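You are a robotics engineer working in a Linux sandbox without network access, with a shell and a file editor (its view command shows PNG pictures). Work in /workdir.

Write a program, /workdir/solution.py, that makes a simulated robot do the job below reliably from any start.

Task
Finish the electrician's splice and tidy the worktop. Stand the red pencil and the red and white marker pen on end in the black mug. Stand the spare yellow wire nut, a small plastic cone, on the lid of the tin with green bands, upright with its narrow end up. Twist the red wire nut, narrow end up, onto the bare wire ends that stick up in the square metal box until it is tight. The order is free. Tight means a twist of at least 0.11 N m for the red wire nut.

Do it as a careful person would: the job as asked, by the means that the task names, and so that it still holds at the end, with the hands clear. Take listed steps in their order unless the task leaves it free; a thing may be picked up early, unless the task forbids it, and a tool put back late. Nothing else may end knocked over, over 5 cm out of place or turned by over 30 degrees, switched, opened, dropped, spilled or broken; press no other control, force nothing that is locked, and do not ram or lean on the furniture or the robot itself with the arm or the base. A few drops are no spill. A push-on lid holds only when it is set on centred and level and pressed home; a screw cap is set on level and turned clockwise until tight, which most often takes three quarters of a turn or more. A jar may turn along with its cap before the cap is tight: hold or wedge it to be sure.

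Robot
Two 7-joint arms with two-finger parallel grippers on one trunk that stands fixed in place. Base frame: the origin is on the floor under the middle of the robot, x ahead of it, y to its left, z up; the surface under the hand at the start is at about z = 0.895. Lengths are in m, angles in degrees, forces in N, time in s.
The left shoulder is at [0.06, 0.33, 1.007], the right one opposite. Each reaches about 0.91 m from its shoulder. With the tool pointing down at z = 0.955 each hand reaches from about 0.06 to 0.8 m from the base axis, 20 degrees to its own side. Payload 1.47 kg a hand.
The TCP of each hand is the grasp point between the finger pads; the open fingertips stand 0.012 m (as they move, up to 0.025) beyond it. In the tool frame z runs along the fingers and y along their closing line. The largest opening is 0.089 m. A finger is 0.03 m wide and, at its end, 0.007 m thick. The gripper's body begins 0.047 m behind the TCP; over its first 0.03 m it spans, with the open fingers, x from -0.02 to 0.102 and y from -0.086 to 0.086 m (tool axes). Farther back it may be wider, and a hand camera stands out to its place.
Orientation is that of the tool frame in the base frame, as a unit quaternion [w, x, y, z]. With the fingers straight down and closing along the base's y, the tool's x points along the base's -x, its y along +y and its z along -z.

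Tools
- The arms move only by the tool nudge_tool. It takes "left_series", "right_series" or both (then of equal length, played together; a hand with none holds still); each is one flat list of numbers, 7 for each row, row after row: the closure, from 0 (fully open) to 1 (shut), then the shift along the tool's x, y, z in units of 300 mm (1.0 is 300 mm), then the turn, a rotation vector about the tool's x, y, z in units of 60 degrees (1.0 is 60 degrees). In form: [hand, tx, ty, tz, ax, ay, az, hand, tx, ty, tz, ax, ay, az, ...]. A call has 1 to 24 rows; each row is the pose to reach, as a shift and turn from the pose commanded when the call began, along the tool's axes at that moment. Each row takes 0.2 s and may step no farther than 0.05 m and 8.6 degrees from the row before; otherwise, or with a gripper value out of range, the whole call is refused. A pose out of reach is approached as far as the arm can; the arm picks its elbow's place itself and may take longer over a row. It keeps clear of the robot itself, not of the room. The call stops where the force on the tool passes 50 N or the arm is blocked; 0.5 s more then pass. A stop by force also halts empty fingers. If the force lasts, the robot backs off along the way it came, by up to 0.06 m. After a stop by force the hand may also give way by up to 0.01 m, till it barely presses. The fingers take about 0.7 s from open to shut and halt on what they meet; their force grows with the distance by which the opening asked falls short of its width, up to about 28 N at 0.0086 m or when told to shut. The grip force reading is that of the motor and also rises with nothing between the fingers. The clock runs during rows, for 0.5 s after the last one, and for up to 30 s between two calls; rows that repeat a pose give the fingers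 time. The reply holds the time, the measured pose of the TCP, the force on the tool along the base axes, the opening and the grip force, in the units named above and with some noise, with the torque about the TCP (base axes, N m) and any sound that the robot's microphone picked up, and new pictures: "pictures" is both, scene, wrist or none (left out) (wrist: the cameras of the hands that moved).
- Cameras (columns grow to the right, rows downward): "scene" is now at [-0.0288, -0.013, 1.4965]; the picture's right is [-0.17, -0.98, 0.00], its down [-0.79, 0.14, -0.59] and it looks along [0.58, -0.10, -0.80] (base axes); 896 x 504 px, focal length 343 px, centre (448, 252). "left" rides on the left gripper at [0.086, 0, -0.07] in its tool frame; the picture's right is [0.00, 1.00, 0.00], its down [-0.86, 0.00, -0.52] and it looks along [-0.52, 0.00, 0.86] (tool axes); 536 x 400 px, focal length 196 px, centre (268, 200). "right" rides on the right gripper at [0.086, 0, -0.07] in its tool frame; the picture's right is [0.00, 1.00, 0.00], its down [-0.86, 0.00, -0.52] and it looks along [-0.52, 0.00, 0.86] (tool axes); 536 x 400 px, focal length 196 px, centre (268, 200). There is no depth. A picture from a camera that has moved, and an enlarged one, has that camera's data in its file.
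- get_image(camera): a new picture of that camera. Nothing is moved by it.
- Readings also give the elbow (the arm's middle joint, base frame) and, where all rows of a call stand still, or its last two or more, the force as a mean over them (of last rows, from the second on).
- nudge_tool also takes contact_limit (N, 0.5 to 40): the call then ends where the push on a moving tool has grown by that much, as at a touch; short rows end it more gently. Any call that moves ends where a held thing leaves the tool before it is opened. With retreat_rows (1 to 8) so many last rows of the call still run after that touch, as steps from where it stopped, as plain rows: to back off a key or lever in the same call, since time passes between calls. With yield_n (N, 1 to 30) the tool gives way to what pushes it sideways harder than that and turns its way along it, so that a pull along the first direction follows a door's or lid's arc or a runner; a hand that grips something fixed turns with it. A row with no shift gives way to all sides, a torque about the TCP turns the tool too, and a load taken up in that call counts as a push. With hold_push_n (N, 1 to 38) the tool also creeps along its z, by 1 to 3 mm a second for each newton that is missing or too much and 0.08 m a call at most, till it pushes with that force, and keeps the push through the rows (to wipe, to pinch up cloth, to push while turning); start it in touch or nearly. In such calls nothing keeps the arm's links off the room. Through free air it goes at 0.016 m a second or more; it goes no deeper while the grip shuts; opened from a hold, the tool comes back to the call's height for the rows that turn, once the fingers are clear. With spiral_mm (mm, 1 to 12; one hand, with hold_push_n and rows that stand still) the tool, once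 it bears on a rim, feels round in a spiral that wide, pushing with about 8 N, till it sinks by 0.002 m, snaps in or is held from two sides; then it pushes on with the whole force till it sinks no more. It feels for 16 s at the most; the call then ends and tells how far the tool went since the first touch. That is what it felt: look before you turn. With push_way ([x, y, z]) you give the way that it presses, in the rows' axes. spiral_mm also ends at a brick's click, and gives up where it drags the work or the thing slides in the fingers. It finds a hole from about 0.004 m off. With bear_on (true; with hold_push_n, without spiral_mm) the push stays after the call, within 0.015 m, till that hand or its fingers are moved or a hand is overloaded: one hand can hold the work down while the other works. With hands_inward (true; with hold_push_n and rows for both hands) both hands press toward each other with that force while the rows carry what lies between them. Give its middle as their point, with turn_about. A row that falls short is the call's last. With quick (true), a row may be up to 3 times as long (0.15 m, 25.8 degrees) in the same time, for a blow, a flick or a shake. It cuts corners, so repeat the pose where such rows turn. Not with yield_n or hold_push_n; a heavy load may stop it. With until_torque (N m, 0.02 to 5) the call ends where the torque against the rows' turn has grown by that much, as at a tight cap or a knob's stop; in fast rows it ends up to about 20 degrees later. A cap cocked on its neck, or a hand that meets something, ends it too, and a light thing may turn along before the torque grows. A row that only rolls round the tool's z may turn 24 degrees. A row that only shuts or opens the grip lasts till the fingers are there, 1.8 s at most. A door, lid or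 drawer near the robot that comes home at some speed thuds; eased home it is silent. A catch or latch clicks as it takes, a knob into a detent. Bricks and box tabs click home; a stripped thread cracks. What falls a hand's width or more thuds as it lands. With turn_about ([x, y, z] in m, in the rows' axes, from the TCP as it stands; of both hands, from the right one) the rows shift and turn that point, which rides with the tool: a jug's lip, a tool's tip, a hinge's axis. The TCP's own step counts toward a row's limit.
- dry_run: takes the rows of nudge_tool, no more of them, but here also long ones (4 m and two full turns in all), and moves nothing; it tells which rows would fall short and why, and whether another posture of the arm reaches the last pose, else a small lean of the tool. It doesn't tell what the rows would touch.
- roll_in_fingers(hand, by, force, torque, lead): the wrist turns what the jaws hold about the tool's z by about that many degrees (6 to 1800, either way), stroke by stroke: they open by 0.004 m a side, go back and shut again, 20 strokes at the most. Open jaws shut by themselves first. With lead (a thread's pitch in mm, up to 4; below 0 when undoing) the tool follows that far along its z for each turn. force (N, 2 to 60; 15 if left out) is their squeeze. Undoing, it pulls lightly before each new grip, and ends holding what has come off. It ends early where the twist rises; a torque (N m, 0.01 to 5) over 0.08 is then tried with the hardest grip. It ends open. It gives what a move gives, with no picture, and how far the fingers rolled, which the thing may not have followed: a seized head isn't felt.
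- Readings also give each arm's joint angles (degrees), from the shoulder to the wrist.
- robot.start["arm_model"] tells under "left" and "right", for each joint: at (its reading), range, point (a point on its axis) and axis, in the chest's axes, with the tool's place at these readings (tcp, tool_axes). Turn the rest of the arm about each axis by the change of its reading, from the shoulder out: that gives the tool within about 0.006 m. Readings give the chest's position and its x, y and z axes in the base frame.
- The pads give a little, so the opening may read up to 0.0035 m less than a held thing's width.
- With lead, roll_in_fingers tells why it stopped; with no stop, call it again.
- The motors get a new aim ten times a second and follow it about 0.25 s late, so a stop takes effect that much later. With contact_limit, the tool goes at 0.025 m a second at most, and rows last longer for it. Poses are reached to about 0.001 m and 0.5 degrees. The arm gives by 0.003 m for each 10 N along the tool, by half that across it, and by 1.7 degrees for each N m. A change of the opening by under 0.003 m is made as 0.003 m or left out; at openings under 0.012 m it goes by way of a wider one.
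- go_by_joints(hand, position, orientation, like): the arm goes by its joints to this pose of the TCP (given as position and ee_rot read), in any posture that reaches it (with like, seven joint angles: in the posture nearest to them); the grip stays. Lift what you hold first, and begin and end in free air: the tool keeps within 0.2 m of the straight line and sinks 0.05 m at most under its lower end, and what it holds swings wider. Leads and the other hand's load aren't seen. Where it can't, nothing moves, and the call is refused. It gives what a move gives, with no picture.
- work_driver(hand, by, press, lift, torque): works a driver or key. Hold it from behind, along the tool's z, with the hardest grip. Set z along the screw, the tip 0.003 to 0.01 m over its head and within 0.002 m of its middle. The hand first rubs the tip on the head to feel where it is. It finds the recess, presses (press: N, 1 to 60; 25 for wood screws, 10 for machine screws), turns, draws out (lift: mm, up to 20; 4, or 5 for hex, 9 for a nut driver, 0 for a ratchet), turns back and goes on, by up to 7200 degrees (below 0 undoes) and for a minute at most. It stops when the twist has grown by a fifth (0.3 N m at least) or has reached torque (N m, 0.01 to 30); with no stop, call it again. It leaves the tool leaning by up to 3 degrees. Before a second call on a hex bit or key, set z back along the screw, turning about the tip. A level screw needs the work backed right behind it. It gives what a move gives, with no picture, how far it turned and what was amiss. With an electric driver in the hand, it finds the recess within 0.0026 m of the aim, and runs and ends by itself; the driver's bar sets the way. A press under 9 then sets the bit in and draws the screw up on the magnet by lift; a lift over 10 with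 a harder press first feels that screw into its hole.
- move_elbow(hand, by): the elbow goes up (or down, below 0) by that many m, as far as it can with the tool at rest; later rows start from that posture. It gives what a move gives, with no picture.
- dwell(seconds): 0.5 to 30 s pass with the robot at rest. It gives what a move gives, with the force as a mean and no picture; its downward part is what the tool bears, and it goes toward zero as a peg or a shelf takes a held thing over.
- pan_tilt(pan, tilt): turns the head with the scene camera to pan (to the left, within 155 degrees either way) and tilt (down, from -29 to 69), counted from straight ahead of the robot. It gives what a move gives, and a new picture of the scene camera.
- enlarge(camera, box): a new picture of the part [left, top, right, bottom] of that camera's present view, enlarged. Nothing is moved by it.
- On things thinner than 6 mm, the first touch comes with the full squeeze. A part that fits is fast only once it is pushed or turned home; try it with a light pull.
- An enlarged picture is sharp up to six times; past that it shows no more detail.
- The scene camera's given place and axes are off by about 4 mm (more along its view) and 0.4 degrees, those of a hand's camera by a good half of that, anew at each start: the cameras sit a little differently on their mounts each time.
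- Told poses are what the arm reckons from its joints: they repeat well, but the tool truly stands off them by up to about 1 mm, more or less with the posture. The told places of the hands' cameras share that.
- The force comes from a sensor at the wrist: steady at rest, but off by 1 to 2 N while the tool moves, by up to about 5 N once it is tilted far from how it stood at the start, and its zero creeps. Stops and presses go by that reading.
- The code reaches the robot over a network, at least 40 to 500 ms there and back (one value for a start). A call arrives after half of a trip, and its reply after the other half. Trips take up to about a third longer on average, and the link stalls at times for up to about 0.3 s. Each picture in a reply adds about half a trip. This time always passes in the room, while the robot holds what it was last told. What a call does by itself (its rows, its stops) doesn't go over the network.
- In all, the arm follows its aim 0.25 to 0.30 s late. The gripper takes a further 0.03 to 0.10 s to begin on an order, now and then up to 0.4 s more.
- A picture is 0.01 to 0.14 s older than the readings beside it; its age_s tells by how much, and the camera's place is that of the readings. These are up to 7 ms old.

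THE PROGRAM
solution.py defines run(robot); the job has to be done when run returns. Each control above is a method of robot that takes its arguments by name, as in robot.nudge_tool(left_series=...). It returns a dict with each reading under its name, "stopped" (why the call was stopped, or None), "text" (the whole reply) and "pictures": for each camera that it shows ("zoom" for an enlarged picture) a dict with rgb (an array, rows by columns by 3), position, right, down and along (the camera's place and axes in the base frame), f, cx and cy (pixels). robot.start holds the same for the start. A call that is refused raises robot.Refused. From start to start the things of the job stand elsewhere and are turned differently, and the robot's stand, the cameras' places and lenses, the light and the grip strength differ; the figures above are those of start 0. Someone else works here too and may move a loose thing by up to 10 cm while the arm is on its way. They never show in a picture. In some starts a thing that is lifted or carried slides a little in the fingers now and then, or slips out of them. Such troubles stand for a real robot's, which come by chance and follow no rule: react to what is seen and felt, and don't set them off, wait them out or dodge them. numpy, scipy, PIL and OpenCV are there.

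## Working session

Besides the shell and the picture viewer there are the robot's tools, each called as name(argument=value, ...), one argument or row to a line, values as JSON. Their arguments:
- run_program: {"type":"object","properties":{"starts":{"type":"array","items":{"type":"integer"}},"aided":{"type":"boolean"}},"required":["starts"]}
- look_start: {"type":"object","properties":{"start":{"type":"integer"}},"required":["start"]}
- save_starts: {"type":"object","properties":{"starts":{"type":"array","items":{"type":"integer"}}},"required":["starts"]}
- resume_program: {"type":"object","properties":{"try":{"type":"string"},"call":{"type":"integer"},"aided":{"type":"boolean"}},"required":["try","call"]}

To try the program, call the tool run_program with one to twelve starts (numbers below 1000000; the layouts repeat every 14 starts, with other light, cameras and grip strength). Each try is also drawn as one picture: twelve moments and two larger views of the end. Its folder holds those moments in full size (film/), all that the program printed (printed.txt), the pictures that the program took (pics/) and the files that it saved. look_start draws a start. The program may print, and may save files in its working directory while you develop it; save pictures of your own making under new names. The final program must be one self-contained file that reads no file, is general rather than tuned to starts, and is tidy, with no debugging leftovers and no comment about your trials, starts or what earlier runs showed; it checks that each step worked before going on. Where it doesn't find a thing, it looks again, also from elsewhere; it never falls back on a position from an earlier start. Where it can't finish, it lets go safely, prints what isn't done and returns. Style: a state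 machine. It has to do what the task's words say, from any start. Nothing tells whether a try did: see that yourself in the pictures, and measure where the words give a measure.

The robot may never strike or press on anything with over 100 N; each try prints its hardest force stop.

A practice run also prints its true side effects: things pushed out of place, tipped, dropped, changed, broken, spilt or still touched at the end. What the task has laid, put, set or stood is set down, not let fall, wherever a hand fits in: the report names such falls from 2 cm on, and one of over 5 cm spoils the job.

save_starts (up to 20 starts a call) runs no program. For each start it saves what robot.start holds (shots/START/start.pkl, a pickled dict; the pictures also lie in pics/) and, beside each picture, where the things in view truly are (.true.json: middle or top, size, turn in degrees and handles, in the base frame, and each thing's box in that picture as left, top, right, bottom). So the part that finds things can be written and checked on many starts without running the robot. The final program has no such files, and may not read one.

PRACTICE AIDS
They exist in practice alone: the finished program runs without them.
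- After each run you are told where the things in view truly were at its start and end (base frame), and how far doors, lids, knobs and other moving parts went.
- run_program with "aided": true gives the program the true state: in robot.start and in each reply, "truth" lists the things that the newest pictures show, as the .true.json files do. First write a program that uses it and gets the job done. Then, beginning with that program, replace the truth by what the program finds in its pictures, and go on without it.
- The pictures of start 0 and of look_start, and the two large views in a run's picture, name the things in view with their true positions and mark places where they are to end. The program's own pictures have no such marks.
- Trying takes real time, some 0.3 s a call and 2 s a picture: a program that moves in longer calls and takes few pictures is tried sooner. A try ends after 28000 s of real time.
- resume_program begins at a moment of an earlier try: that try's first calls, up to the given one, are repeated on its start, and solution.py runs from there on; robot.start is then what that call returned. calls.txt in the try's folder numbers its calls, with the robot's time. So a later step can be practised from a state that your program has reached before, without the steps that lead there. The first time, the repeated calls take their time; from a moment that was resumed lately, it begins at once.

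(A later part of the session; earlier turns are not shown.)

```bash
cd /workdir/dev; cat p1_geometry.py p2_vision.py
```

```text
"""Twists the red wire nut onto the splice, stands the yellow one on the tin, and the two pens in the mug.

Things are found by fitting their painted shapes to the pictures: roughly with the head camera, then
closely with a hand's camera. The job itself is the state machine Job, at the end of the file.
Lengths are in metres, angles in degrees, forces in newtons.
"""

import contextlib
import copy
import functools
import itertools
from dataclasses import dataclass, field, replace

import cv2
import numpy as np
from scipy.spatial.distance import cdist
from scipy.spatial.transform import Rotation

TABLE = 0.895
WORKTOP = np.array([[0.27, -0.66], [0.83, 0.66]])  # the part of the bench that is searched
NUT_HEIGHT, NUT_BASE, NUT_TOP = 0.026, 0.0074, 0.0041
MUG_HEIGHT, MUG_RADIUS, MUG_BORE, MUG_FLOOR = 0.095, 0.039, 0.034, 0.007
TIN_HEIGHT, TIN_RADIUS = 0.120, 0.054
BOX_HEIGHT, BOX_HALF = 0.040, 0.050
WIRE_HEIGHT, WIRE_BARE, WIRE_RADIUS = 0.072, 0.010, 0.0015
SIZES = {  # length along the axis, and radius
    "red nut": (NUT_HEIGHT, NUT_BASE), "yellow nut": (NUT_HEIGHT, NUT_BASE),
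    "marker": (0.135, 0.009), "pencil": (0.172, 0.0038), "wire": (WIRE_BARE, WIRE_RADIUS),
    "tin": (2 * TIN_RADIUS, TIN_RADIUS), "mug": (2 * MUG_RADIUS, MUG_RADIUS), "box": (2 * BOX_HALF, BOX_HALF),
}
NUTS, PENS, VESSELS = ("red nut", "yellow nut"), ("marker", "pencil"), ("tin", "mug", "box")
FULL_OPENING, FINGER_HALF = 0.089, 0.015
UP = np.array([0.0, 0.0, 1.0])


class Trouble(Exception):
    """A step did not work out."""


# ----------------------------------------------------------------- geometry

def unit(v):
    return v / np.linalg.norm(v, axis=-1, keepdims=True)


def heading(angle):
    """Level unit vectors for angles counted from the base's x axis."""
    a = np.radians(angle)
    return np.stack([np.cos(a), np.sin(a), np.zeros_like(a)], -1)


def bearing(v):
    return np.degrees(np.arctan2(v[..., 1], v[..., 0]))


def level(v):
    return np.asarray(v) * [1.0, 1.0, 0.0]


def apart(a, b):
    """The distance between points as seen from above."""
    return np.linalg.norm(level(a - b), axis=-1)


def at_height(point, z):
    return level(point) + UP * z


def turn(axis, radians):
    return Rotation.from_rotvec(np.multiply.outer(radians, axis)).as_matrix()


def grid(*axes):
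    return np.array(list(itertools.product(*axes)), float)


@dataclass
class Area:
    """The part of the worktop that lies behind its front edge and within some distance of a point."""
    front: float = WORKTOP[0, 0]
    middle: np.ndarray = field(default_factory=UP.copy)
    within: float = np.inf

    def around(self, middle, within):
        return Area(self.front, middle, within)

    def holds(self, points, inset=-0.01):
        x, y = points[..., 0], points[..., 1]
        return ((x > self.front + inset) & (x < WORKTOP[1, 0]) & (y > WORKTOP[0, 1]) & (y < WORKTOP[1, 1])
                & (apart(points, self.middle) < self.within))


@dataclass
class Pose:
    """The place of the TCP and the tool's axes, as columns."""
    position: np.ndarray
    axes: np.ndarray

    @classmethod
    def facing(cls, yaw, tilt=0.0):
        """The pose at the origin with the camera on the side of yaw and the fingers swung toward it by tilt."""
        side, t = heading(yaw), np.radians(tilt)
        x, z = side * np.cos(t) + UP * np.sin(t), side * np.sin(t) - UP * np.cos(t)
        return cls(np.zeros(3), np.stack([x, np.cross(z, x), z], 1))

    @property
    def yaw(self):
        return float(bearing(self.axes[:, 1])) + 90.0

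    @property
    def tilt(self):
        return float(np.degrees(np.arctan2(self.axes[2, 0], -self.axes[2, 2])))

    def shifted(self, shift):
        return Pose(self.position + shift, self.axes)

    def with_point(self, in_tool, in_base):
        """The pose, shifted so that a point of the tool lies on a point of the room."""
        return self.shifted(in_base - self.to_base(in_tool))

    def to_base(self, points):
        return self.position + np.asarray(points) @ self.axes.T

    def to_tool(self, points):
        return (np.asarray(points) - self.position) @ self.axes

    def spin_to(self, other):
        return Rotation.from_matrix(self.axes.T @ other.axes).as_rotvec(degrees=True)

    def miss(self, other):
        """How far it is off another pose, with a degree counted as two millimetres."""
        return max(np.linalg.norm(self.position - other.position), 0.002 * np.linalg.norm(self.spin_to(other)))


@dataclass
class Thing:
    """A thing in the base frame, and how well it fitted its last picture.

    A pen's or nut's axis runs along it, toward the nut's narrow end. A vessel's centre lies on
    the table, and its axis is level: toward the mug's handle, or along a wall of the box.
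    """
    name: str
    centre: np.ndarray
    axis: np.ndarray = field(default_factory=UP.copy)
    score: float = 0.0
    roll: float = 0.0  # of a nut's wings about its axis

    @property
    def length(self):
        return SIZES[self.name][0]

    @property
    def radius(self):
        return SIZES[self.name][1]

    @property
    def ends(self):
        return self.centre + np.outer([-0.5, 0.5], self.axis) * self.length

    @property
    def upright(self):
        return abs(self.axis[2]) > 0.7

    @property
    def fallen(self):
        """Whether it is a nut that lies, or stands on its narrow end."""
        return self.name in NUTS and self.axis[2] < 0.7

    @property
    def bottom(self):
        """The height of a pen's or nut's lowest point."""
        return self.ends[:, 2].min() - (0.0 if self.upright else self.radius)

    @property
    def top(self):
        """The middle of a vessel's top."""
        return self.centre + UP * {"tin": TIN_HEIGHT, "mug": MUG_HEIGHT, "box": WIRE_HEIGHT}[self.name]

    def shifted(self, shift):
        return replace(self, centre=self.centre + shift)

    def with_ends(self, first, second):
        return replace(self, centre=(first + second) / 2, axis=unit(second - first))

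    def distance(self, points):
        """How far points are from the thing's surface; below zero inside."""
        d = points - self.centre
        along = d @ self.axis
        if self.name not in VESSELS:
            nearest = np.clip(along, -self.length / 2, self.length / 2)[..., None] * self.axis
            return np.linalg.norm(d - nearest, axis=-1) - self.radius
        radial, across, z = np.hypot(d[..., 0], d[..., 1]), d @ np.cross(UP, self.axis), d[..., 2]

        def solid(aside, above):
            return np.minimum(np.maximum(aside, above), 0) + np.hypot(np.maximum(aside, 0), np.maximum(above, 0))

        if self.name == "tin":
            return solid(radial - TIN_RADIUS, z - TIN_HEIGHT)
        if self.name == "mug":
            wall = solid(np.maximum(radial - MUG_RADIUS, MUG_BORE - radial), z - MUG_HEIGHT)
            handle = solid(np.maximum(abs(along - 0.057) - 0.021, abs(across) - 0.009), z - MUG_HEIGHT + 0.005)
            return np.minimum(wall, handle)
        walls = solid(abs(np.maximum(abs(along), abs(across)) - BOX_HALF + 0.002) - 0.002, z - BOX_HEIGHT)
        return np.minimum(walls, solid(radial - 0.005, z - WIRE_HEIGHT))


def finger_reach(opening):
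    """How far the fingertips stand beyond the TCP."""
    return float(np.interp(opening, [0, 0.018, 0.027, 0.044, 0.062, FULL_OPENING],
                           [0.0244, 0.0252, 0.0251, 0.0237, 0.0206, 0.012]))


@functools.lru_cache
def hand_points(opening):
    """Points on the hand in the tool frame: those of the finger ends, and those of the rest."""
    tip, half, xs = finger_reach(opening), opening / 2, [-FINGER_HALF, 0, FINGER_HALF]

    def both(y):
        return [-y, y]

    fingers = np.vstack([grid(xs, both(half) + both(half + 0.007), [tip, tip - 0.009]),
                         grid(xs, both(half + 0.013), [tip - 0.018, tip - 0.03])])
    rest = [grid(xs, both(half + 0.02), [tip - 0.038, tip - 0.05]),
            grid(xs, both(0.04 + 0.4 * opening), [-0.036]),
            grid([-0.02, 0.02], both(0.058 + 0.32 * opening), [-0.047, -0.062, -0.077]),
            grid([-0.022, 0, 0.022], np.linspace(-0.05, 0.05, 7), [-0.047]),
            grid([0.07, 0.086, 0.102], [-0.017, 0, 0.017], [-0.049, -0.07, -0.095]),
            grid([0.05, 0.07], [0], [-0.08, -0.11, -0.14])]
    for z, x in ((-0.065, 0.028), (-0.085, 0.033), (-0.11, 0.038), (-0.14, 0.04)):
        rest += [grid(both(x), np.linspace(-0.045, 0.045, 5), [z]), grid([0], both(0.055), [z])]
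    for z in (-0.17, -0.2, -0.23, -0.26):
        rest.append(heading(np.arange(0, 360, 45.0)) * 0.047 + UP * z)
    return fingers, np.vstack(rest)


def hand_screens(opening):
    """The two fingers and the palm as convex sets of points in the tool frame."""
    points = np.vstack(hand_points(opening))
    x, y, z = points.T
    palm = points[(z < -0.04) & (z > -0.08) & (x < 0.04)]
    roots = grid([-FINGER_HALF, FINGER_HALF], [0.012, 0.06], [-0.047])
    finger = np.vstack([points[(z > -0.04) & (y > 0)], roots])
    return finger, finger * [1, -1, 1], palm


class Kinematics:
    """Forward and closed-form inverse kinematics of one arm, from the robot's own model."""

    def __init__(self, model, chest):
        self.at, self.limits = np.array(model["at"]), np.array(model["range"])
        self.points, self.axes = np.array(model["point"]) + chest, unit(np.array(model["axis"]))
        self.tcp, self.tool = np.array(model["tcp"]) + chest, np.array(model["tool_axes"]).T
        tcp, tool, points, axes = self.forward(np.zeros(7))
        self.shoulder, self.tool_zero, self.sense = points[1], np.round(tool), np.round(axes.sum(1))
        self.upper, self.fore, self.hand = np.diff([points[1], points[3], points[4], tcp], axis=0) * [1, 0, 1]

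    def forward(self, joints):
        """TCP, tool axes, and a point and the axis of each joint."""
        turns = Rotation.from_rotvec(self.axes * np.radians(joints - self.at)[:, None]).as_matrix()
        rot, shift, points, axes = np.eye(3), np.zeros(3), [], []
        for point, axis, step in zip(self.points, self.axes, turns):
            points.append(rot @ point + shift)
            axes.append(rot @ axis)
            shift, rot = shift + rot @ (point - step @ point), rot @ step
        return rot @ self.tcp + shift, rot @ self.tool, np.array(points), np.array(axes)

    def shape(self, joints):
        """The tool's pose, and points along the middle of the upper arm, forearm and wrist."""
        tcp, tool, p, _ = self.forward(joints)
        links = np.linspace(p[1], p[2], 6)[2:], np.linspace(p[3], p[4], 8), np.linspace(p[4], p[6], 3)
        return Pose(tcp, tool), np.vstack(links)

    def solutions(self, pose):
        """All postures for a pose, over a sweep of the last joint."""
        y_axis = [0, 1.0, 0]
        q7 = np.radians(np.arange(-168.0, 169.0, 3.0))
        wrist = pose.axes @ self.tool_zero.T @ turn(UP, -q7)
        span = pose.position - wrist @ self.hand - self.shoulder
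        upper, fore = np.linalg.norm(self.upper), np.linalg.norm(self.fore)
        bend = ((span ** 2).sum(1) - upper ** 2 - fore ** 2) / (2 * upper * fore)
        q4 = (np.arccos(np.clip(bend, -1, 1)) + np.arctan2(self.upper[0], self.upper[2])
              - np.arctan2(self.fore[0], self.fore[2]))
        elbow = turn(y_axis, q4)
        own_span, own_fore, span = unit(self.upper + elbow @ self.fore), elbow[:, :, 2], unit(span)
        a, b = (wrist[:, :, 0] * span).sum(1), (wrist[:, :, 2] * span).sum(1)
        cone = (own_span * own_fore).sum(1) / np.hypot(a, b)
        keep = (abs(bend) < 0.9999) & (abs(cone) < 1)
        q7, wrist, span, q4, elbow, own_span, own_fore, a, b, cone = (
            v[keep] for v in (q7, wrist, span, q4, elbow, own_span, own_fore, a, b, cone))

        def frame(u, v):
            normal = unit(np.cross(u, v))
            return np.stack([u, normal, np.cross(u, normal)], 2)

        found = []
        for side in (1, -1):
            t = np.arctan2(a, b) + side * np.arccos(cone)
            forearm = wrist[:, :, 0] * np.sin(t)[:, None] + wrist[:, :, 2] * np.cos(t)[:, None]
            arm = frame(span, forearm) @ frame(own_span, own_fore).transpose(0, 2, 1)
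            rest = (arm @ elbow).transpose(0, 2, 1) @ wrist
            q5, q6 = np.arctan2(-rest[:, 0, 1], rest[:, 1, 1]), np.arctan2(-rest[:, 2, 0], rest[:, 2, 2])
            for flip in (1, -1):
                q1 = np.arctan2(flip * arm[:, 1, 2], flip * arm[:, 0, 2])
                q2 = flip * np.arccos(np.clip(arm[:, 2, 2], -1, 1))
                q3 = np.arctan2(flip * arm[:, 2, 1], -flip * arm[:, 2, 0])
                found.append(np.stack([q1, q2, q3, q4, q5, q6, q7], 1))
        joints = np.degrees(np.vstack(found)) * self.sense
        return joints[((joints > self.limits[:, 0] + 4) & (joints < self.limits[:, 1] - 4)).all(1)]

    def posture(self, pose, near=None):
        """The easiest elbow-up posture for a pose and its strain; None and infinity if out of reach."""
        q = self.solutions(pose)
        q = q[(abs(q[:, 2]) < 60) & (abs(q[:, 4]) < 125) & (q[:, 5] > 12) & (q[:, 3] > 33) & (q[:, 3] < 150)]
        if not len(q):
            return None, np.inf
        strain = ((q[:, 2] / 45) ** 2 + (q[:, 4] / 100) ** 4 + (q[:, 6] / 160) ** 6
                  + np.maximum(0, (58 - q[:, 3]) / 15) ** 2 + np.maximum(0, (35 - q[:, 5]) / 20) ** 2
                  + np.maximum(0, (q[:, 5] - 125) / 20) ** 2)
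        if near is not None:
            strain += (((q - near) / 60) ** 2).sum(1)
        return q[np.argmin(strain)], float(strain.min())

    def outward(self, point):
        """The bearing of a point from the shoulder: the tool's yaw there in the middle of the last joint's range."""
        return float(bearing(point - self.shoulder))


# ------------------------------------------------------------------- vision

RING = heading(np.arange(0, 360, 15.0))
NUT_RINGS = [(-NUT_HEIGHT / 2, NUT_BASE), (-0.003, 0.0068), (NUT_HEIGHT / 2, NUT_TOP)]
WINGS = grid([-0.0112, 0.0112], [-0.0004, 0.0004], [-0.0107, 0.0048])
PAINT = {  # for each part of a thing: its shade, if it has one, and its rings as place along the thing and radius
    "red nut": [("red", NUT_RINGS)],
    "yellow nut": [("yellow", NUT_RINGS)],
    "wire": [("copper", [(-WIRE_BARE / 2, WIRE_RADIUS), (WIRE_BARE / 2, WIRE_RADIUS)])],
    "marker": [("red", [(-0.0675, 0.008), (-0.06, 0.008)]), ("pale", [(-0.06, 0.0083), (0.019, 0.0083)]),
               ("red", [(0.021, 0.009), (0.0675, 0.009)])],
    "pencil": [("red", [(-0.0675, 0.0036), (0.0675, 0.0036)])],
    "tin": [(shade, [(low, TIN_RADIUS), (high, TIN_RADIUS)]) for shade, low, high in (
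        ("green", 0.012, 0.0215), ("label", 0.0215, 0.0835), ("green", 0.0835, 0.106), (None, 0.106, TIN_HEIGHT))],
    "mug": [("dark", [(0.002, 0.037), (MUG_HEIGHT - 0.002, MUG_RADIUS)]), ("pale", [(MUG_HEIGHT - 0.001, MUG_RADIUS)]),
            ("plain", [(0.07, MUG_BORE)]), ("dark", [(0.03, 0.032)])],
}
HANDLE = [(0.04, 0.082), (0.062, 0.08), (0.072, 0.055), (0.06, 0.028), (0.04, 0.02)]  # out from the mug's axis, and up
< truncated lines 346-487 >
... - low)[::-1], np.uint8)
        for (shade, _), polygon in zip(parts, polygons):
            hull = cv2.convexHull(np.round((polygon - low) * 16).astype(np.int32))
            cv2.fillConvexPoly(labels, hull, shades.index(shade) + 1, shift=4)
        rim = (cv2.dilate(labels, np.ones((2 * width + 1,) * 2, np.uint8)) > 0) & (labels == 0)
        (x0, y0), (x1, y1), (u0, v0), (u1, v1) = first, last, first - low, last - low

        @functools.cache
        def patch(shade):
            """The shade round the thing; on a nut, with the streaks of its gloss filled in."""
            values, gloss = self.shade(shade, halvings)[y0:y1, x0:x1], np.ones((width | 1,) * 2, np.uint8)
            return cv2.morphologyEx(values, cv2.MORPH_CLOSE, gloss) if thing.name in NUTS else values

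        def measure(shade, region):
            """The region's area in view, and the share of it that has the shade."""
            region = region[v0:v1, u0:u1]
            weights = mask[y0:y1, x0:x1][region]
            area = float(weights.sum())
            return area, float(patch(shade)[region] @ weights) / (area + 0.5)

        areas, shares = np.array([measure(shade, labels == label) for label, shade in enumerate(shades, 1) if shade]).T
        weights = np.sqrt(areas) + 0.1 * np.sqrt(areas.sum()) + 1e-9
        inside = np.exp(np.average(np.log(0.02 + 0.98 * shares), weights=weights))
        in_view = measure(beyond, labels > 0)[0] / max(np.count_nonzero(labels), 1)
        return float(inside * np.interp(in_view, [0, 0.25, 0.6], [0, 0.8, 1]) * (1 - measure(beyond, rim)[1]))


def halved(pyramid, halvings):
    while len(pyramid) <= halvings:
        pyramid.append(cv2.resize(pyramid[-1], None, fx=0.5, fy=0.5, interpolation=cv2.INTER_AREA))
    return pyramid[halvings]


def fit(picture, thing, freedoms, possible, step, finest):
    """Moves a thing to the possible place where it best matches a picture; each freedom shifts its two ends."""
    while True:
        grain = min(step, thing.radius / 2)
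        rolled = [replace(thing, roll=roll) for roll in (range(0, 180, 12) if thing.name in NUTS else [0])]
        thing, improved = max((replace(t, score=picture.match(t, grain)) for t in rolled), key=lambda t: t.score), True
        while improved:
            improved = False
            for freedom, sign in itertools.product(freedoms(thing), (1, -1)):
                moved = thing.with_ends(*(thing.ends + sign * step * np.array(freedom)))
                moved.score = picture.match(moved, grain) if possible(moved) else 0.0
                if moved.score > thing.score + 1e-5:
                    thing, improved = moved, True
        if step <= finest:
            return thing
        step /= 2


def sliding(thing):
    """The freedoms of a thing that rests on something level."""
    along = heading(bearing(thing.axis))
    across = np.cross(UP, along)
    turning = [] if thing.upright or thing.name == "tin" else [(across, -across)]
    return [(along, along), (across, across), (along + across,) * 2, (along - across,) * 2, *turning]


def best_fits(picture, guesses, freedoms=sliding, possible=lambda thing: True, count=3):
    """Fits the most promising of the guesses that lie apart; the best fit comes first."""
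    if not guesses:
        return []
    radius, chosen = guesses[0].radius, []
    step = radius / 4.5 if guesses[0].name in NUTS else min(guesses[0].length / 8, 0.008)
    finest = min(radius / 30 if guesses[0].upright else radius / 8, 0.001)
    for guess in sorted(guesses, key=lambda g: -picture.match(g, min(step, radius / 2, 0.005))):
        gaps = [guess.centre - other.centre if guess.name in VESSELS else guess.ends - other.ends for other in chosen]
        if all(abs(gap).max() > guess.length / 2 for gap in gaps):
            chosen.append(guess)
            if len(chosen) == count:
                break
    return sorted((fit(picture, g, freedoms, possible, step, finest) for g in chosen), key=lambda t: -t.score)


def blobs(picture, shade, z, least, most):
    """Patches of a shade as points on a level plane, if their area in square metres is within bounds."""
    patches = (picture.shade(shade) * picture.masks[0] > 0.5).astype(np.uint8)
    count, labels, stats, middles = cv2.connectedComponentsWithStats(patches)
    for label in range(1, count):
        x, y, w, h, area = stats[label]
        if least < area / picture.scale(picture.hit(middles[label], z)) ** 2 < most and area > 3:
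            rows, columns = np.nonzero(labels[y:y + h, x:x + w] == label)
            yield picture.hit(np.stack([columns + x + 0.5, rows + y + 0.5], 1), z)


def front_edge(picture):
    """How far ahead of the robot the bench's top begins."""
    xs = np.arange(WORKTOP[0, 0], 0.55, 0.005)
    marked = picture.shade_at("marked", grid(xs, np.linspace(-0.3, 0.3, 61), [TABLE])).reshape(len(xs), -1)
    return float(xs[np.argmax(np.cumsum(marked.mean(1) - 0.6))])


def guesses_for(picture, name, area, floor):
    """Rough placings of a thing on a level floor, wherever in an area the picture has its colour."""
    if name in VESSELS:
        spots = grid(np.arange(*WORKTOP[:, 0], 0.015), np.arange(*WORKTOP[:, 1], 0.015), [floor])
        radius, top = SIZES[name][1], Thing(name, np.zeros(3)).top
        spots = spots[area.holds(spots, radius / 2)]
        if name == "tin":
            promise = picture.shade_at("green", spots[:, None] + RING * radius + top * 0.8).mean(1)
        else:
            inner = np.vstack([RING[::3] * radius * 0.6 + top * share for share in (0.2, 0.5, 0.8)])
            promise = (picture.shade_at("plain", spots[:, None] + inner).mean(1)
                       - 0.6 * picture.shade_at("plain", spots[:, None] + RING * radius * 1.7 + top * 0.4).mean(1))
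        spots = spots[[i for i in np.argsort(-promise)[:400] if promise[i] > 0.1]]
        yaws = (0.0, 30.0, 60.0) if name == "box" else (0.0,)
        return [Thing(name, spot, heading(yaw)) for spot in spots for yaw in yaws]
    guesses = []
    if name in NUTS:
        for points in blobs(picture, SURROUND[name][0], floor + 0.01, 4e-5, 9e-4):
            middle = points.mean(0)
            guesses += [Thing(name, at_height(middle, floor + NUT_HEIGHT / 2), axis) for axis in (UP, -UP)]
            guesses += [Thing(name, at_height(middle, floor + NUT_BASE), axis) for axis in RING]
    else:
        for points in blobs(picture, "red", floor + SIZES[name][1], 1e-4, 2.5e-3):
            middle = points.mean(0)
            line = np.linalg.eigh(np.cov(points.T))[1][:, 2]
            guesses += [Thing(name, middle + axis * (((points - middle) @ axis).max() - 0.0675), axis)
                        for axis in (line, -line)]
    return [g for g in guesses if area.holds(g.centre)]


def hidden(eye, points, things):
    """The share of the points that the things hide from an eye."""
    points = np.atleast_2d(points)
    rays = points + unit(eye - points) * np.arange(0.0, 0.2, 0.004)[:, None, None]
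    return float(np.mean(np.any([(t.distance(rays) < 0).any(0) for t in things] + [[False] * len(points)], 0)))


def find(picture, name, area, others=(), floor=TABLE):
    """Fits of a thing that stands or lies on a level floor and is no part of the others, best first."""
    vessels = [t for t in others if t.name in VESSELS and t.name != name]
    solids = vessels + [t for t in others if t.name in PENS and name in NUTS]
    picture = picture.behind([body_of(t) for t in vessels])
    if name == "mug":
        picture = picture.masked(1 - picture.shade("red"))

    def free(thing):
        if name in VESSELS:
            return all(apart(t.centre, thing.centre) > 0.9 * (t.radius + thing.radius) for t in vessels)
        return all(t.distance(np.linspace(*thing.ends, 9)).min() > -0.002 for t in solids)

    count = 6 if area.within > 0.05 or name in NUTS else 3
    found = best_fits(picture, guesses_for(picture, name, area, floor), count=count)
    found = [t for t in found if t.score > POSSIBLE and area.holds(t.centre) and free(t)]
    if name == "mug":
        found = [best_fits(picture, [replace(m, axis=way) for way in RING], count=1)[0] for m in found]
    for thing in found:
        if name == "box":
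            tips = (points.mean(0) for shade in ("copper", "red")
                    for points in blobs(picture, shade, thing.top[2], 0, 8e-4))
            thing.score *= 1.0 if any(apart(tip, thing.top) < 0.016 for tip in tips) else 0.6
        if name in NUTS and floor == TABLE:
            around = thing.centre + np.vstack([RING * 0.019, RING * 0.024])
            thing.score *= 1 - 0.25 * picture.shade_at("marked", around).mean()
        if thing.fallen:  # a flat view can't tell a fallen nut from a standing one
            thing.score *= 0.78 + 0.22 * unit(picture.position - thing.centre)[2] ** 2
    return sorted(found, key=lambda t: -t.score)


def find_upright(picture, name, foot, within):
    """The best fit of a wire end or nut that stands at the height of a point and near it, or None."""
    z, area = foot[2] + SIZES[name][0] / 2, 2 * SIZES[name][0] * SIZES[name][1]
    guesses = [Thing(name, points.mean(0)) for points in blobs(picture, SURROUND[name][0], z, area / 8, area * 4)]
    found = best_fits(picture, [g for g in guesses if apart(g.centre, foot) < within])
    return found[0] if found and found[0].score > POSSIBLE else None


def find_in_mug(picture, name, mug):
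    """The best fit of a pen that stands in the mug, or None. The marker's red is never taken for the pencil."""
    marker = find_in_mug(picture, "marker", mug) if name == "pencil" else None
    if marker:
        plug, barrel, cap = (widened(points) for _, points in painted_parts(marker))
        not_barrel = np.maximum(picture.behind([barrel]).masks[0], picture.shade("red"))
        picture = picture.behind([plug, cap]).masked(not_barrel)
    length, radius = SIZES[name]
    floor, room = mug.centre + UP * (MUG_FLOOR + radius / 2), MUG_BORE - radius
    guesses = []
    for low, high in itertools.product([*RING[::2] * room, np.zeros(3)], [*RING * room, np.zeros(3)]):
        axis = unit(mug.top + high - floor - low)
        guesses += [Thing(name, floor + low + axis * length / 2, axis * sign) for sign in (1, -1)]

    def leaning(pen):
        return [freedom for way in RING[:12:6] for freedom in ((way, 0 * way), (0 * way, way), (way, way))]

    def fits_bore(pen):
        shaft = pen.centre + np.outer([floor[2], mug.top[2]] - pen.centre[2], pen.axis / pen.axis[2])
        return apart(shaft, mug.centre).max() < room + 0.007

    picture = picture.behind([body_of(mug)], [mug.top + RING * MUG_BORE])
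    best = best_fits(picture, guesses, leaning, fits_bore, count=2)[0]
    return best if best.score > LIKELY else None


def mug_holds(mug, pen):
    return pen.upright and apart(pen.centre, mug.centre) < MUG_RADIUS


class Cameras:
    """Takes whole, enlarged and pieced pictures with the head and hand cameras."""

    HEAD_PAN, HEAD_TILT = 0.0, 46.0
    MOST_ZOOM, TILE_ZOOM = 6, 3

    def __init__(self, link, arms):
        self.link, self.arms = link, arms
        self.views = {name: Picture.of(data) for name, data in link.readings["pictures"].items()}
        self.mounts = {side: (self.views[side].axes @ arm.pose.axes, arm.pose.to_tool(self.views[side].position))
                       for side, arm in arms.items()}
        self.head_errors = {}  # for things seen both ways, from the head's place for it to a hand's
        self.hand_errors = {side: np.zeros(3) for side in arms}  # how far a camera misplaces things, in tool axes

    @property
    def head_offset(self):
        """The shift that brings what the head camera tells into line with what the hands' cameras tell."""
        return np.median(list(self.head_errors.values()), 0) if self.head_errors else np.zeros(3)

    def view(self, camera):
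        """The camera as it stands now, with old pixels."""
        old = self.views[camera]
        if camera not in self.arms:
            return old
        pose, (axes, position) = self.arms[camera].pose, self.mounts[camera]
        return Picture(old.rgb, pose.to_base(position), axes @ pose.axes.T, old.focal, old.centre)

    def picture(self, camera, data):
        if camera in self.arms:
            return Picture.of(data, -self.arms[camera].pose.axes @ self.hand_errors[camera])
        return Picture.of(data, self.head_offset)

    def past_hand(self, camera, picture):
        """A picture without the part that the hand itself and its load fill."""
        if camera not in self.arms:
            return picture
        arm = self.arms[camera]
        screens = [*hand_screens(round(arm.width, 3)), *([widened(outline(arm.load.held))] if arm.load else [])]
        return picture.behind([arm.pose.to_base(points) for points in screens])

    def aim_head(self):
        reply = self.link.call("pan_tilt", pan=self.HEAD_PAN, tilt=self.HEAD_TILT)
        self.views["scene"] = Picture.of(reply["pictures"]["scene"])

    def whole(self, camera):
        return self.picture(camera, self.link.call("get_image", camera=camera)["pictures"][camera])

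    def enlarged(self, camera, corner, size):
        box = [int(v) for v in (*corner, *(corner + size))]
        return self.picture(camera, self.link.call("enlarge", camera=camera, box=box)["pictures"]["zoom"])

    def close_up(self, camera, points, margin):
        """An enlarged picture that shows the points and a margin around them."""
        view, points = self.view(camera), np.atleast_2d(points)
        pixels, border = view.project(points), margin * view.scale(points.mean(0))
        low, high = pixels.min(0) - border, pixels.max(0) + border
        share = max(((high - low) / view.size).max(), 1 / self.MOST_ZOOM)
        if share > 0.85:
            return self.whole(camera)
        size = np.round(view.size * share)
        return self.enlarged(camera, np.round(np.clip((low + high - size) / 2, 0, view.size - size)), size)

    def pieced(self, camera, points):
        """One sharp picture of the part of the view that holds the points, pieced from enlarged ones."""
        view, zoom = self.view(camera), self.TILE_ZOOM
        pixels, size = view.project(points), view.size // zoom
        low = np.clip(pixels.min(0), 0, view.size - size).astype(int)
        high = np.clip(pixels.max(0), low + size, view.size).astype(int)
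        canvas = np.zeros((*((high - low) * zoom)[::-1], 3), np.uint8)
        counts = np.ceil((high - low) / size).astype(int)
        for corner in grid(*(np.linspace(a, b, n) for a, b, n in zip(low, high - size, counts))).astype(int):
            tile = self.enlarged(camera, corner, size)
            (x, y), (w, h) = (corner - low) * zoom, size * zoom
            canvas[y:y + h, x:x + w] = cv2.resize(tile.rgb, (int(w), int(h)), interpolation=cv2.INTER_AREA)
        return Picture(canvas, tile.position, tile.axes, view.focal * zoom, (view.centre - low) * zoom)
```

```bash
cd /workdir/dev; sed -n 18,165p p2_vision.py
```

```text
            ("plain", [(0.07, MUG_BORE)]), ("dark", [(0.03, 0.032)])],
}
HANDLE = [(0.04, 0.082), (0.062, 0.08), (0.072, 0.055), (0.06, 0.028), (0.04, 0.02)]  # out from the mug's axis, and up
SURROUND = {  # the shade that must not go on beyond the outline, and how far out that is checked
    "red nut": ("red", 0.004), "yellow nut": ("yellow", 0.004), "wire": ("copper", 0.0015),
    "marker": ("red", 0.005), "pencil": ("red", 0.004),
    "tin": ("green", 0.01), "mug": ("dim", 0.01), "box": ("dim", 0.01),
}
POSSIBLE, LIKELY, SURE, CERTAIN = 0.3, 0.45, 0.55, 0.72  # scores of a fit


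def ramp(values, zero, one):
    return np.clip((values - zero) / (one - zero), 0, 1)


def shades_of(rgb):
    """For each shade, how much each pixel has it, judged against the colour of the bench's wood."""
    r, g, b = np.log(cv2.GaussianBlur(rgb.astype(np.float32), (0, 0), 0.8) + 6).transpose(2, 0, 1)
    colour = np.stack([r - g, g - b, (r + g + b) / 3], -1)
    sample = colour[::3, ::3].reshape(-1, 3)
    wood = sample[((sample > [0.05, 0.15, 3.9]) & (sample < [0.5, 0.55, 9.0])).all(1)]
    wood = np.median(wood, 0) if len(wood) > 0.1 * len(sample) else np.array([0.21, 0.29, 4.8])
    redder, yellower, lighter = (colour - wood.astype(np.float32)).transpose(2, 0, 1)
    grey = ramp(redder + yellower, -0.12, -0.3) * ramp(redder, -0.55, -0.4)
    dark = ramp(lighter, -0.6, -1.0) * ramp(abs(redder + 0.1) + abs(yellower + 0.1), 0.7, 0.45)
    shades = {
        "red": ramp(redder, 0.25, 0.5) * ramp(yellower, 0.6, 0.3),
        "yellow": ramp(yellower, 0.33, 0.55) * ramp(redder, 0.6, 0.4),
        "green": ramp(redder, -0.35, -0.6) * ramp(yellower, -0.2, -0.05),
        "copper": ramp(r - g, 0.25, 0.42) * ramp(r - b, 0.4, 0.65) * ramp(g - b, 0.0, 0.1),
        "pale": grey * ramp(lighter, -0.9, -0.5),
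        "dark": dark,
        "plain": np.maximum(grey, dark),
    }
    shades["dim"] = shades["plain"] * (1 - 0.65 * ramp(lighter, -0.25, 0.1))
    shades["label"] = np.maximum(shades["pale"], 0.6 * (1 - shades["green"]))
    shades["marked"] = np.maximum.reduce([shades[s] for s in ("red", "yellow", "green", "plain")])
    return shades


def painted_parts(thing):
    """The convex parts of a thing: a shade and corner points for each."""
    axis = UP if thing.name in VESSELS else thing.axis
    out = thing.axis if thing.name in VESSELS else unit(np.cross(axis, UP if abs(axis[2]) < 0.9 else [1.0, 0, 0]))
    frame = np.array([out, np.cross(axis, out), axis])
    if thing.name == "box":
        square = np.vstack([corner * 0.9 + RING * 0.1 for corner in grid([-1, 1], [-1, 1], [0])]) * BOX_HALF
        foot, waist, rim = (square + UP * BOX_HEIGHT * share for share in (0.0, 0.5, 1.0))
        parts = [(None, np.vstack([foot, waist])), ("pale", np.vstack([waist, rim])), ("dim", rim * [0.94, 0.94, 1])]
    else:
        parts = [(shade, np.vstack([RING * radius + UP * place for place, radius in rings]))
                 for shade, rings in PAINT[thing.name]]
    if thing.name in NUTS:
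        parts.append((parts[0][0], WINGS @ turn(UP, np.radians(thing.roll)).T))
    if thing.name == "mug":
        bends = [np.array([x, 0, z]) + grid(*[[-0.004, 0.004]] * 3) for x, z in HANDLE]
        parts = [("dark", np.vstack(pair)) for pair in zip(bends, bends[1:])] + parts
    return [(shade, thing.centre + points @ frame) for shade, points in parts]


def outline(thing):
    return np.vstack([points for _, points in painted_parts(thing)])


def widened(points):
    """Corner points of a convex shape with a few millimetres to spare all round."""
    return (points[::2, None] + grid(*[[-0.003, 0.003]] * 3)).reshape(-1, 3)


def body_of(vessel):
    """Corner points of a vessel without its handle."""
    return np.vstack([points for _, points in painted_parts(vessel)[-4:]])


class Picture:
    """A picture with the pinhole camera that took it, and a mask of the pixels that are not blocked."""

    def __init__(self, rgb, position, axes, focal, centre):
        self.rgb, self.position, self.axes, self.focal, self.centre = rgb, position, axes, focal, centre
        self.size = np.array(rgb.shape[1::-1])
        self.maps, self.masks = {}, [np.ones(rgb.shape[:2], np.float32)]

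    @classmethod
    def of(cls, data, offset=0.0):
        return cls(np.asarray(data["rgb"]), np.array(data["position"], float) + offset,
                   unit(np.array([data["right"], data["down"], data["along"]], float)),
                   float(data["f"]), np.array([data["cx"], data["cy"]], float))

    def project(self, points):
        local = (np.asarray(points) - self.position) @ self.axes.T
        return self.centre + self.focal * local[..., :2] / np.maximum(local[..., 2:], 1e-3)

    def hit(self, pixels, z):
        """Where the rays of pixels meet a level plane."""
        rays = (np.asarray(pixels, float) - self.centre) / self.focal @ self.axes[:2] + self.axes[2]
        return self.position + rays * ((z - self.position[2]) / np.minimum(rays[..., 2:], -1e-6))

    def scale(self, point):
        """Pixels for each metre at a point."""
        return self.focal / max(float((point - self.position) @ self.axes[2]), 1e-3)

    def shows(self, points):
        pixels = self.project(points)
        return ((pixels >= 0) & (pixels < self.size)).all(-1)

    def behind(self, screens, windows=()):
        """The same picture without what lies behind some convex screens, save for their windows."""
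        mask = np.ones_like(self.masks[0])
        for value, shapes in enumerate((screens, windows)):
            for points in shapes:
                if ((points - self.position) @ self.axes[2]).min() > 0.01:
                    cv2.fillConvexPoly(mask, cv2.convexHull(self.project(points).astype(np.int32)), value)
        return self.masked(mask)

    def masked(self, mask):
        picture = copy.copy(self)
        picture.masks = [mask * self.masks[0]]
        return picture

    def shade(self, name, halvings=0):
        """The map of a shade, at the picture's size halved so many times."""
        if not self.maps:
            self.maps.update({shade: [values] for shade, values in shades_of(self.rgb).items()})
        return halved(self.maps[name], halvings)

    def shade_at(self, name, points):
        """The shade at which points of the room are seen; zero where they are not."""
        x, y = np.moveaxis(np.clip(self.project(points), 0, self.size - 1).astype(int), -1, 0)
        return self.shade(name)[y, x] * self.masks[0][y, x] * self.shows(points)

    def match(self, thing, grain):
        """From 0 to 1: how well the picture shows every shade of the thing, seen with pixels of about grain."""
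        scale = self.scale(thing.centre)
        halvings = int(np.clip(np.log2(grain * scale), 0, 5))
        mask, parts = halved(self.masks, halvings), painted_parts(thing)
        if thing.name not in VESSELS:
            parts.sort(key=lambda part: -np.linalg.norm(part[1].mean(0) - self.position))
        polygons = [self.project(points) / 2 ** halvings - 0.5 for _, points in parts]
        beyond, width = SURROUND[thing.name]
        width, corners = max(2, round(width * scale / 2 ** halvings)), np.vstack(polygons)
        low, high = np.floor(corners.min(0) - width).astype(int), np.ceil(corners.max(0) + width + 1).astype(int)
        first, last = np.maximum(low, 0), np.minimum(high, mask.shape[::-1])
        if (last <= first).any() or (high - low).max() > 1500:
            return 0.0
        shades, labels = list(dict.fromkeys(shade for shade, _ in parts)), np.zeros((high - low)[::-1], np.uint8)
        for (shade, _), polygon in zip(parts, polygons):
            hull = cv2.convexHull(np.round((polygon - low) * 16).astype(np.int32))
            cv2.fillConvexPoly(labels, hull, shades.index(shade) + 1, shift=4)
```

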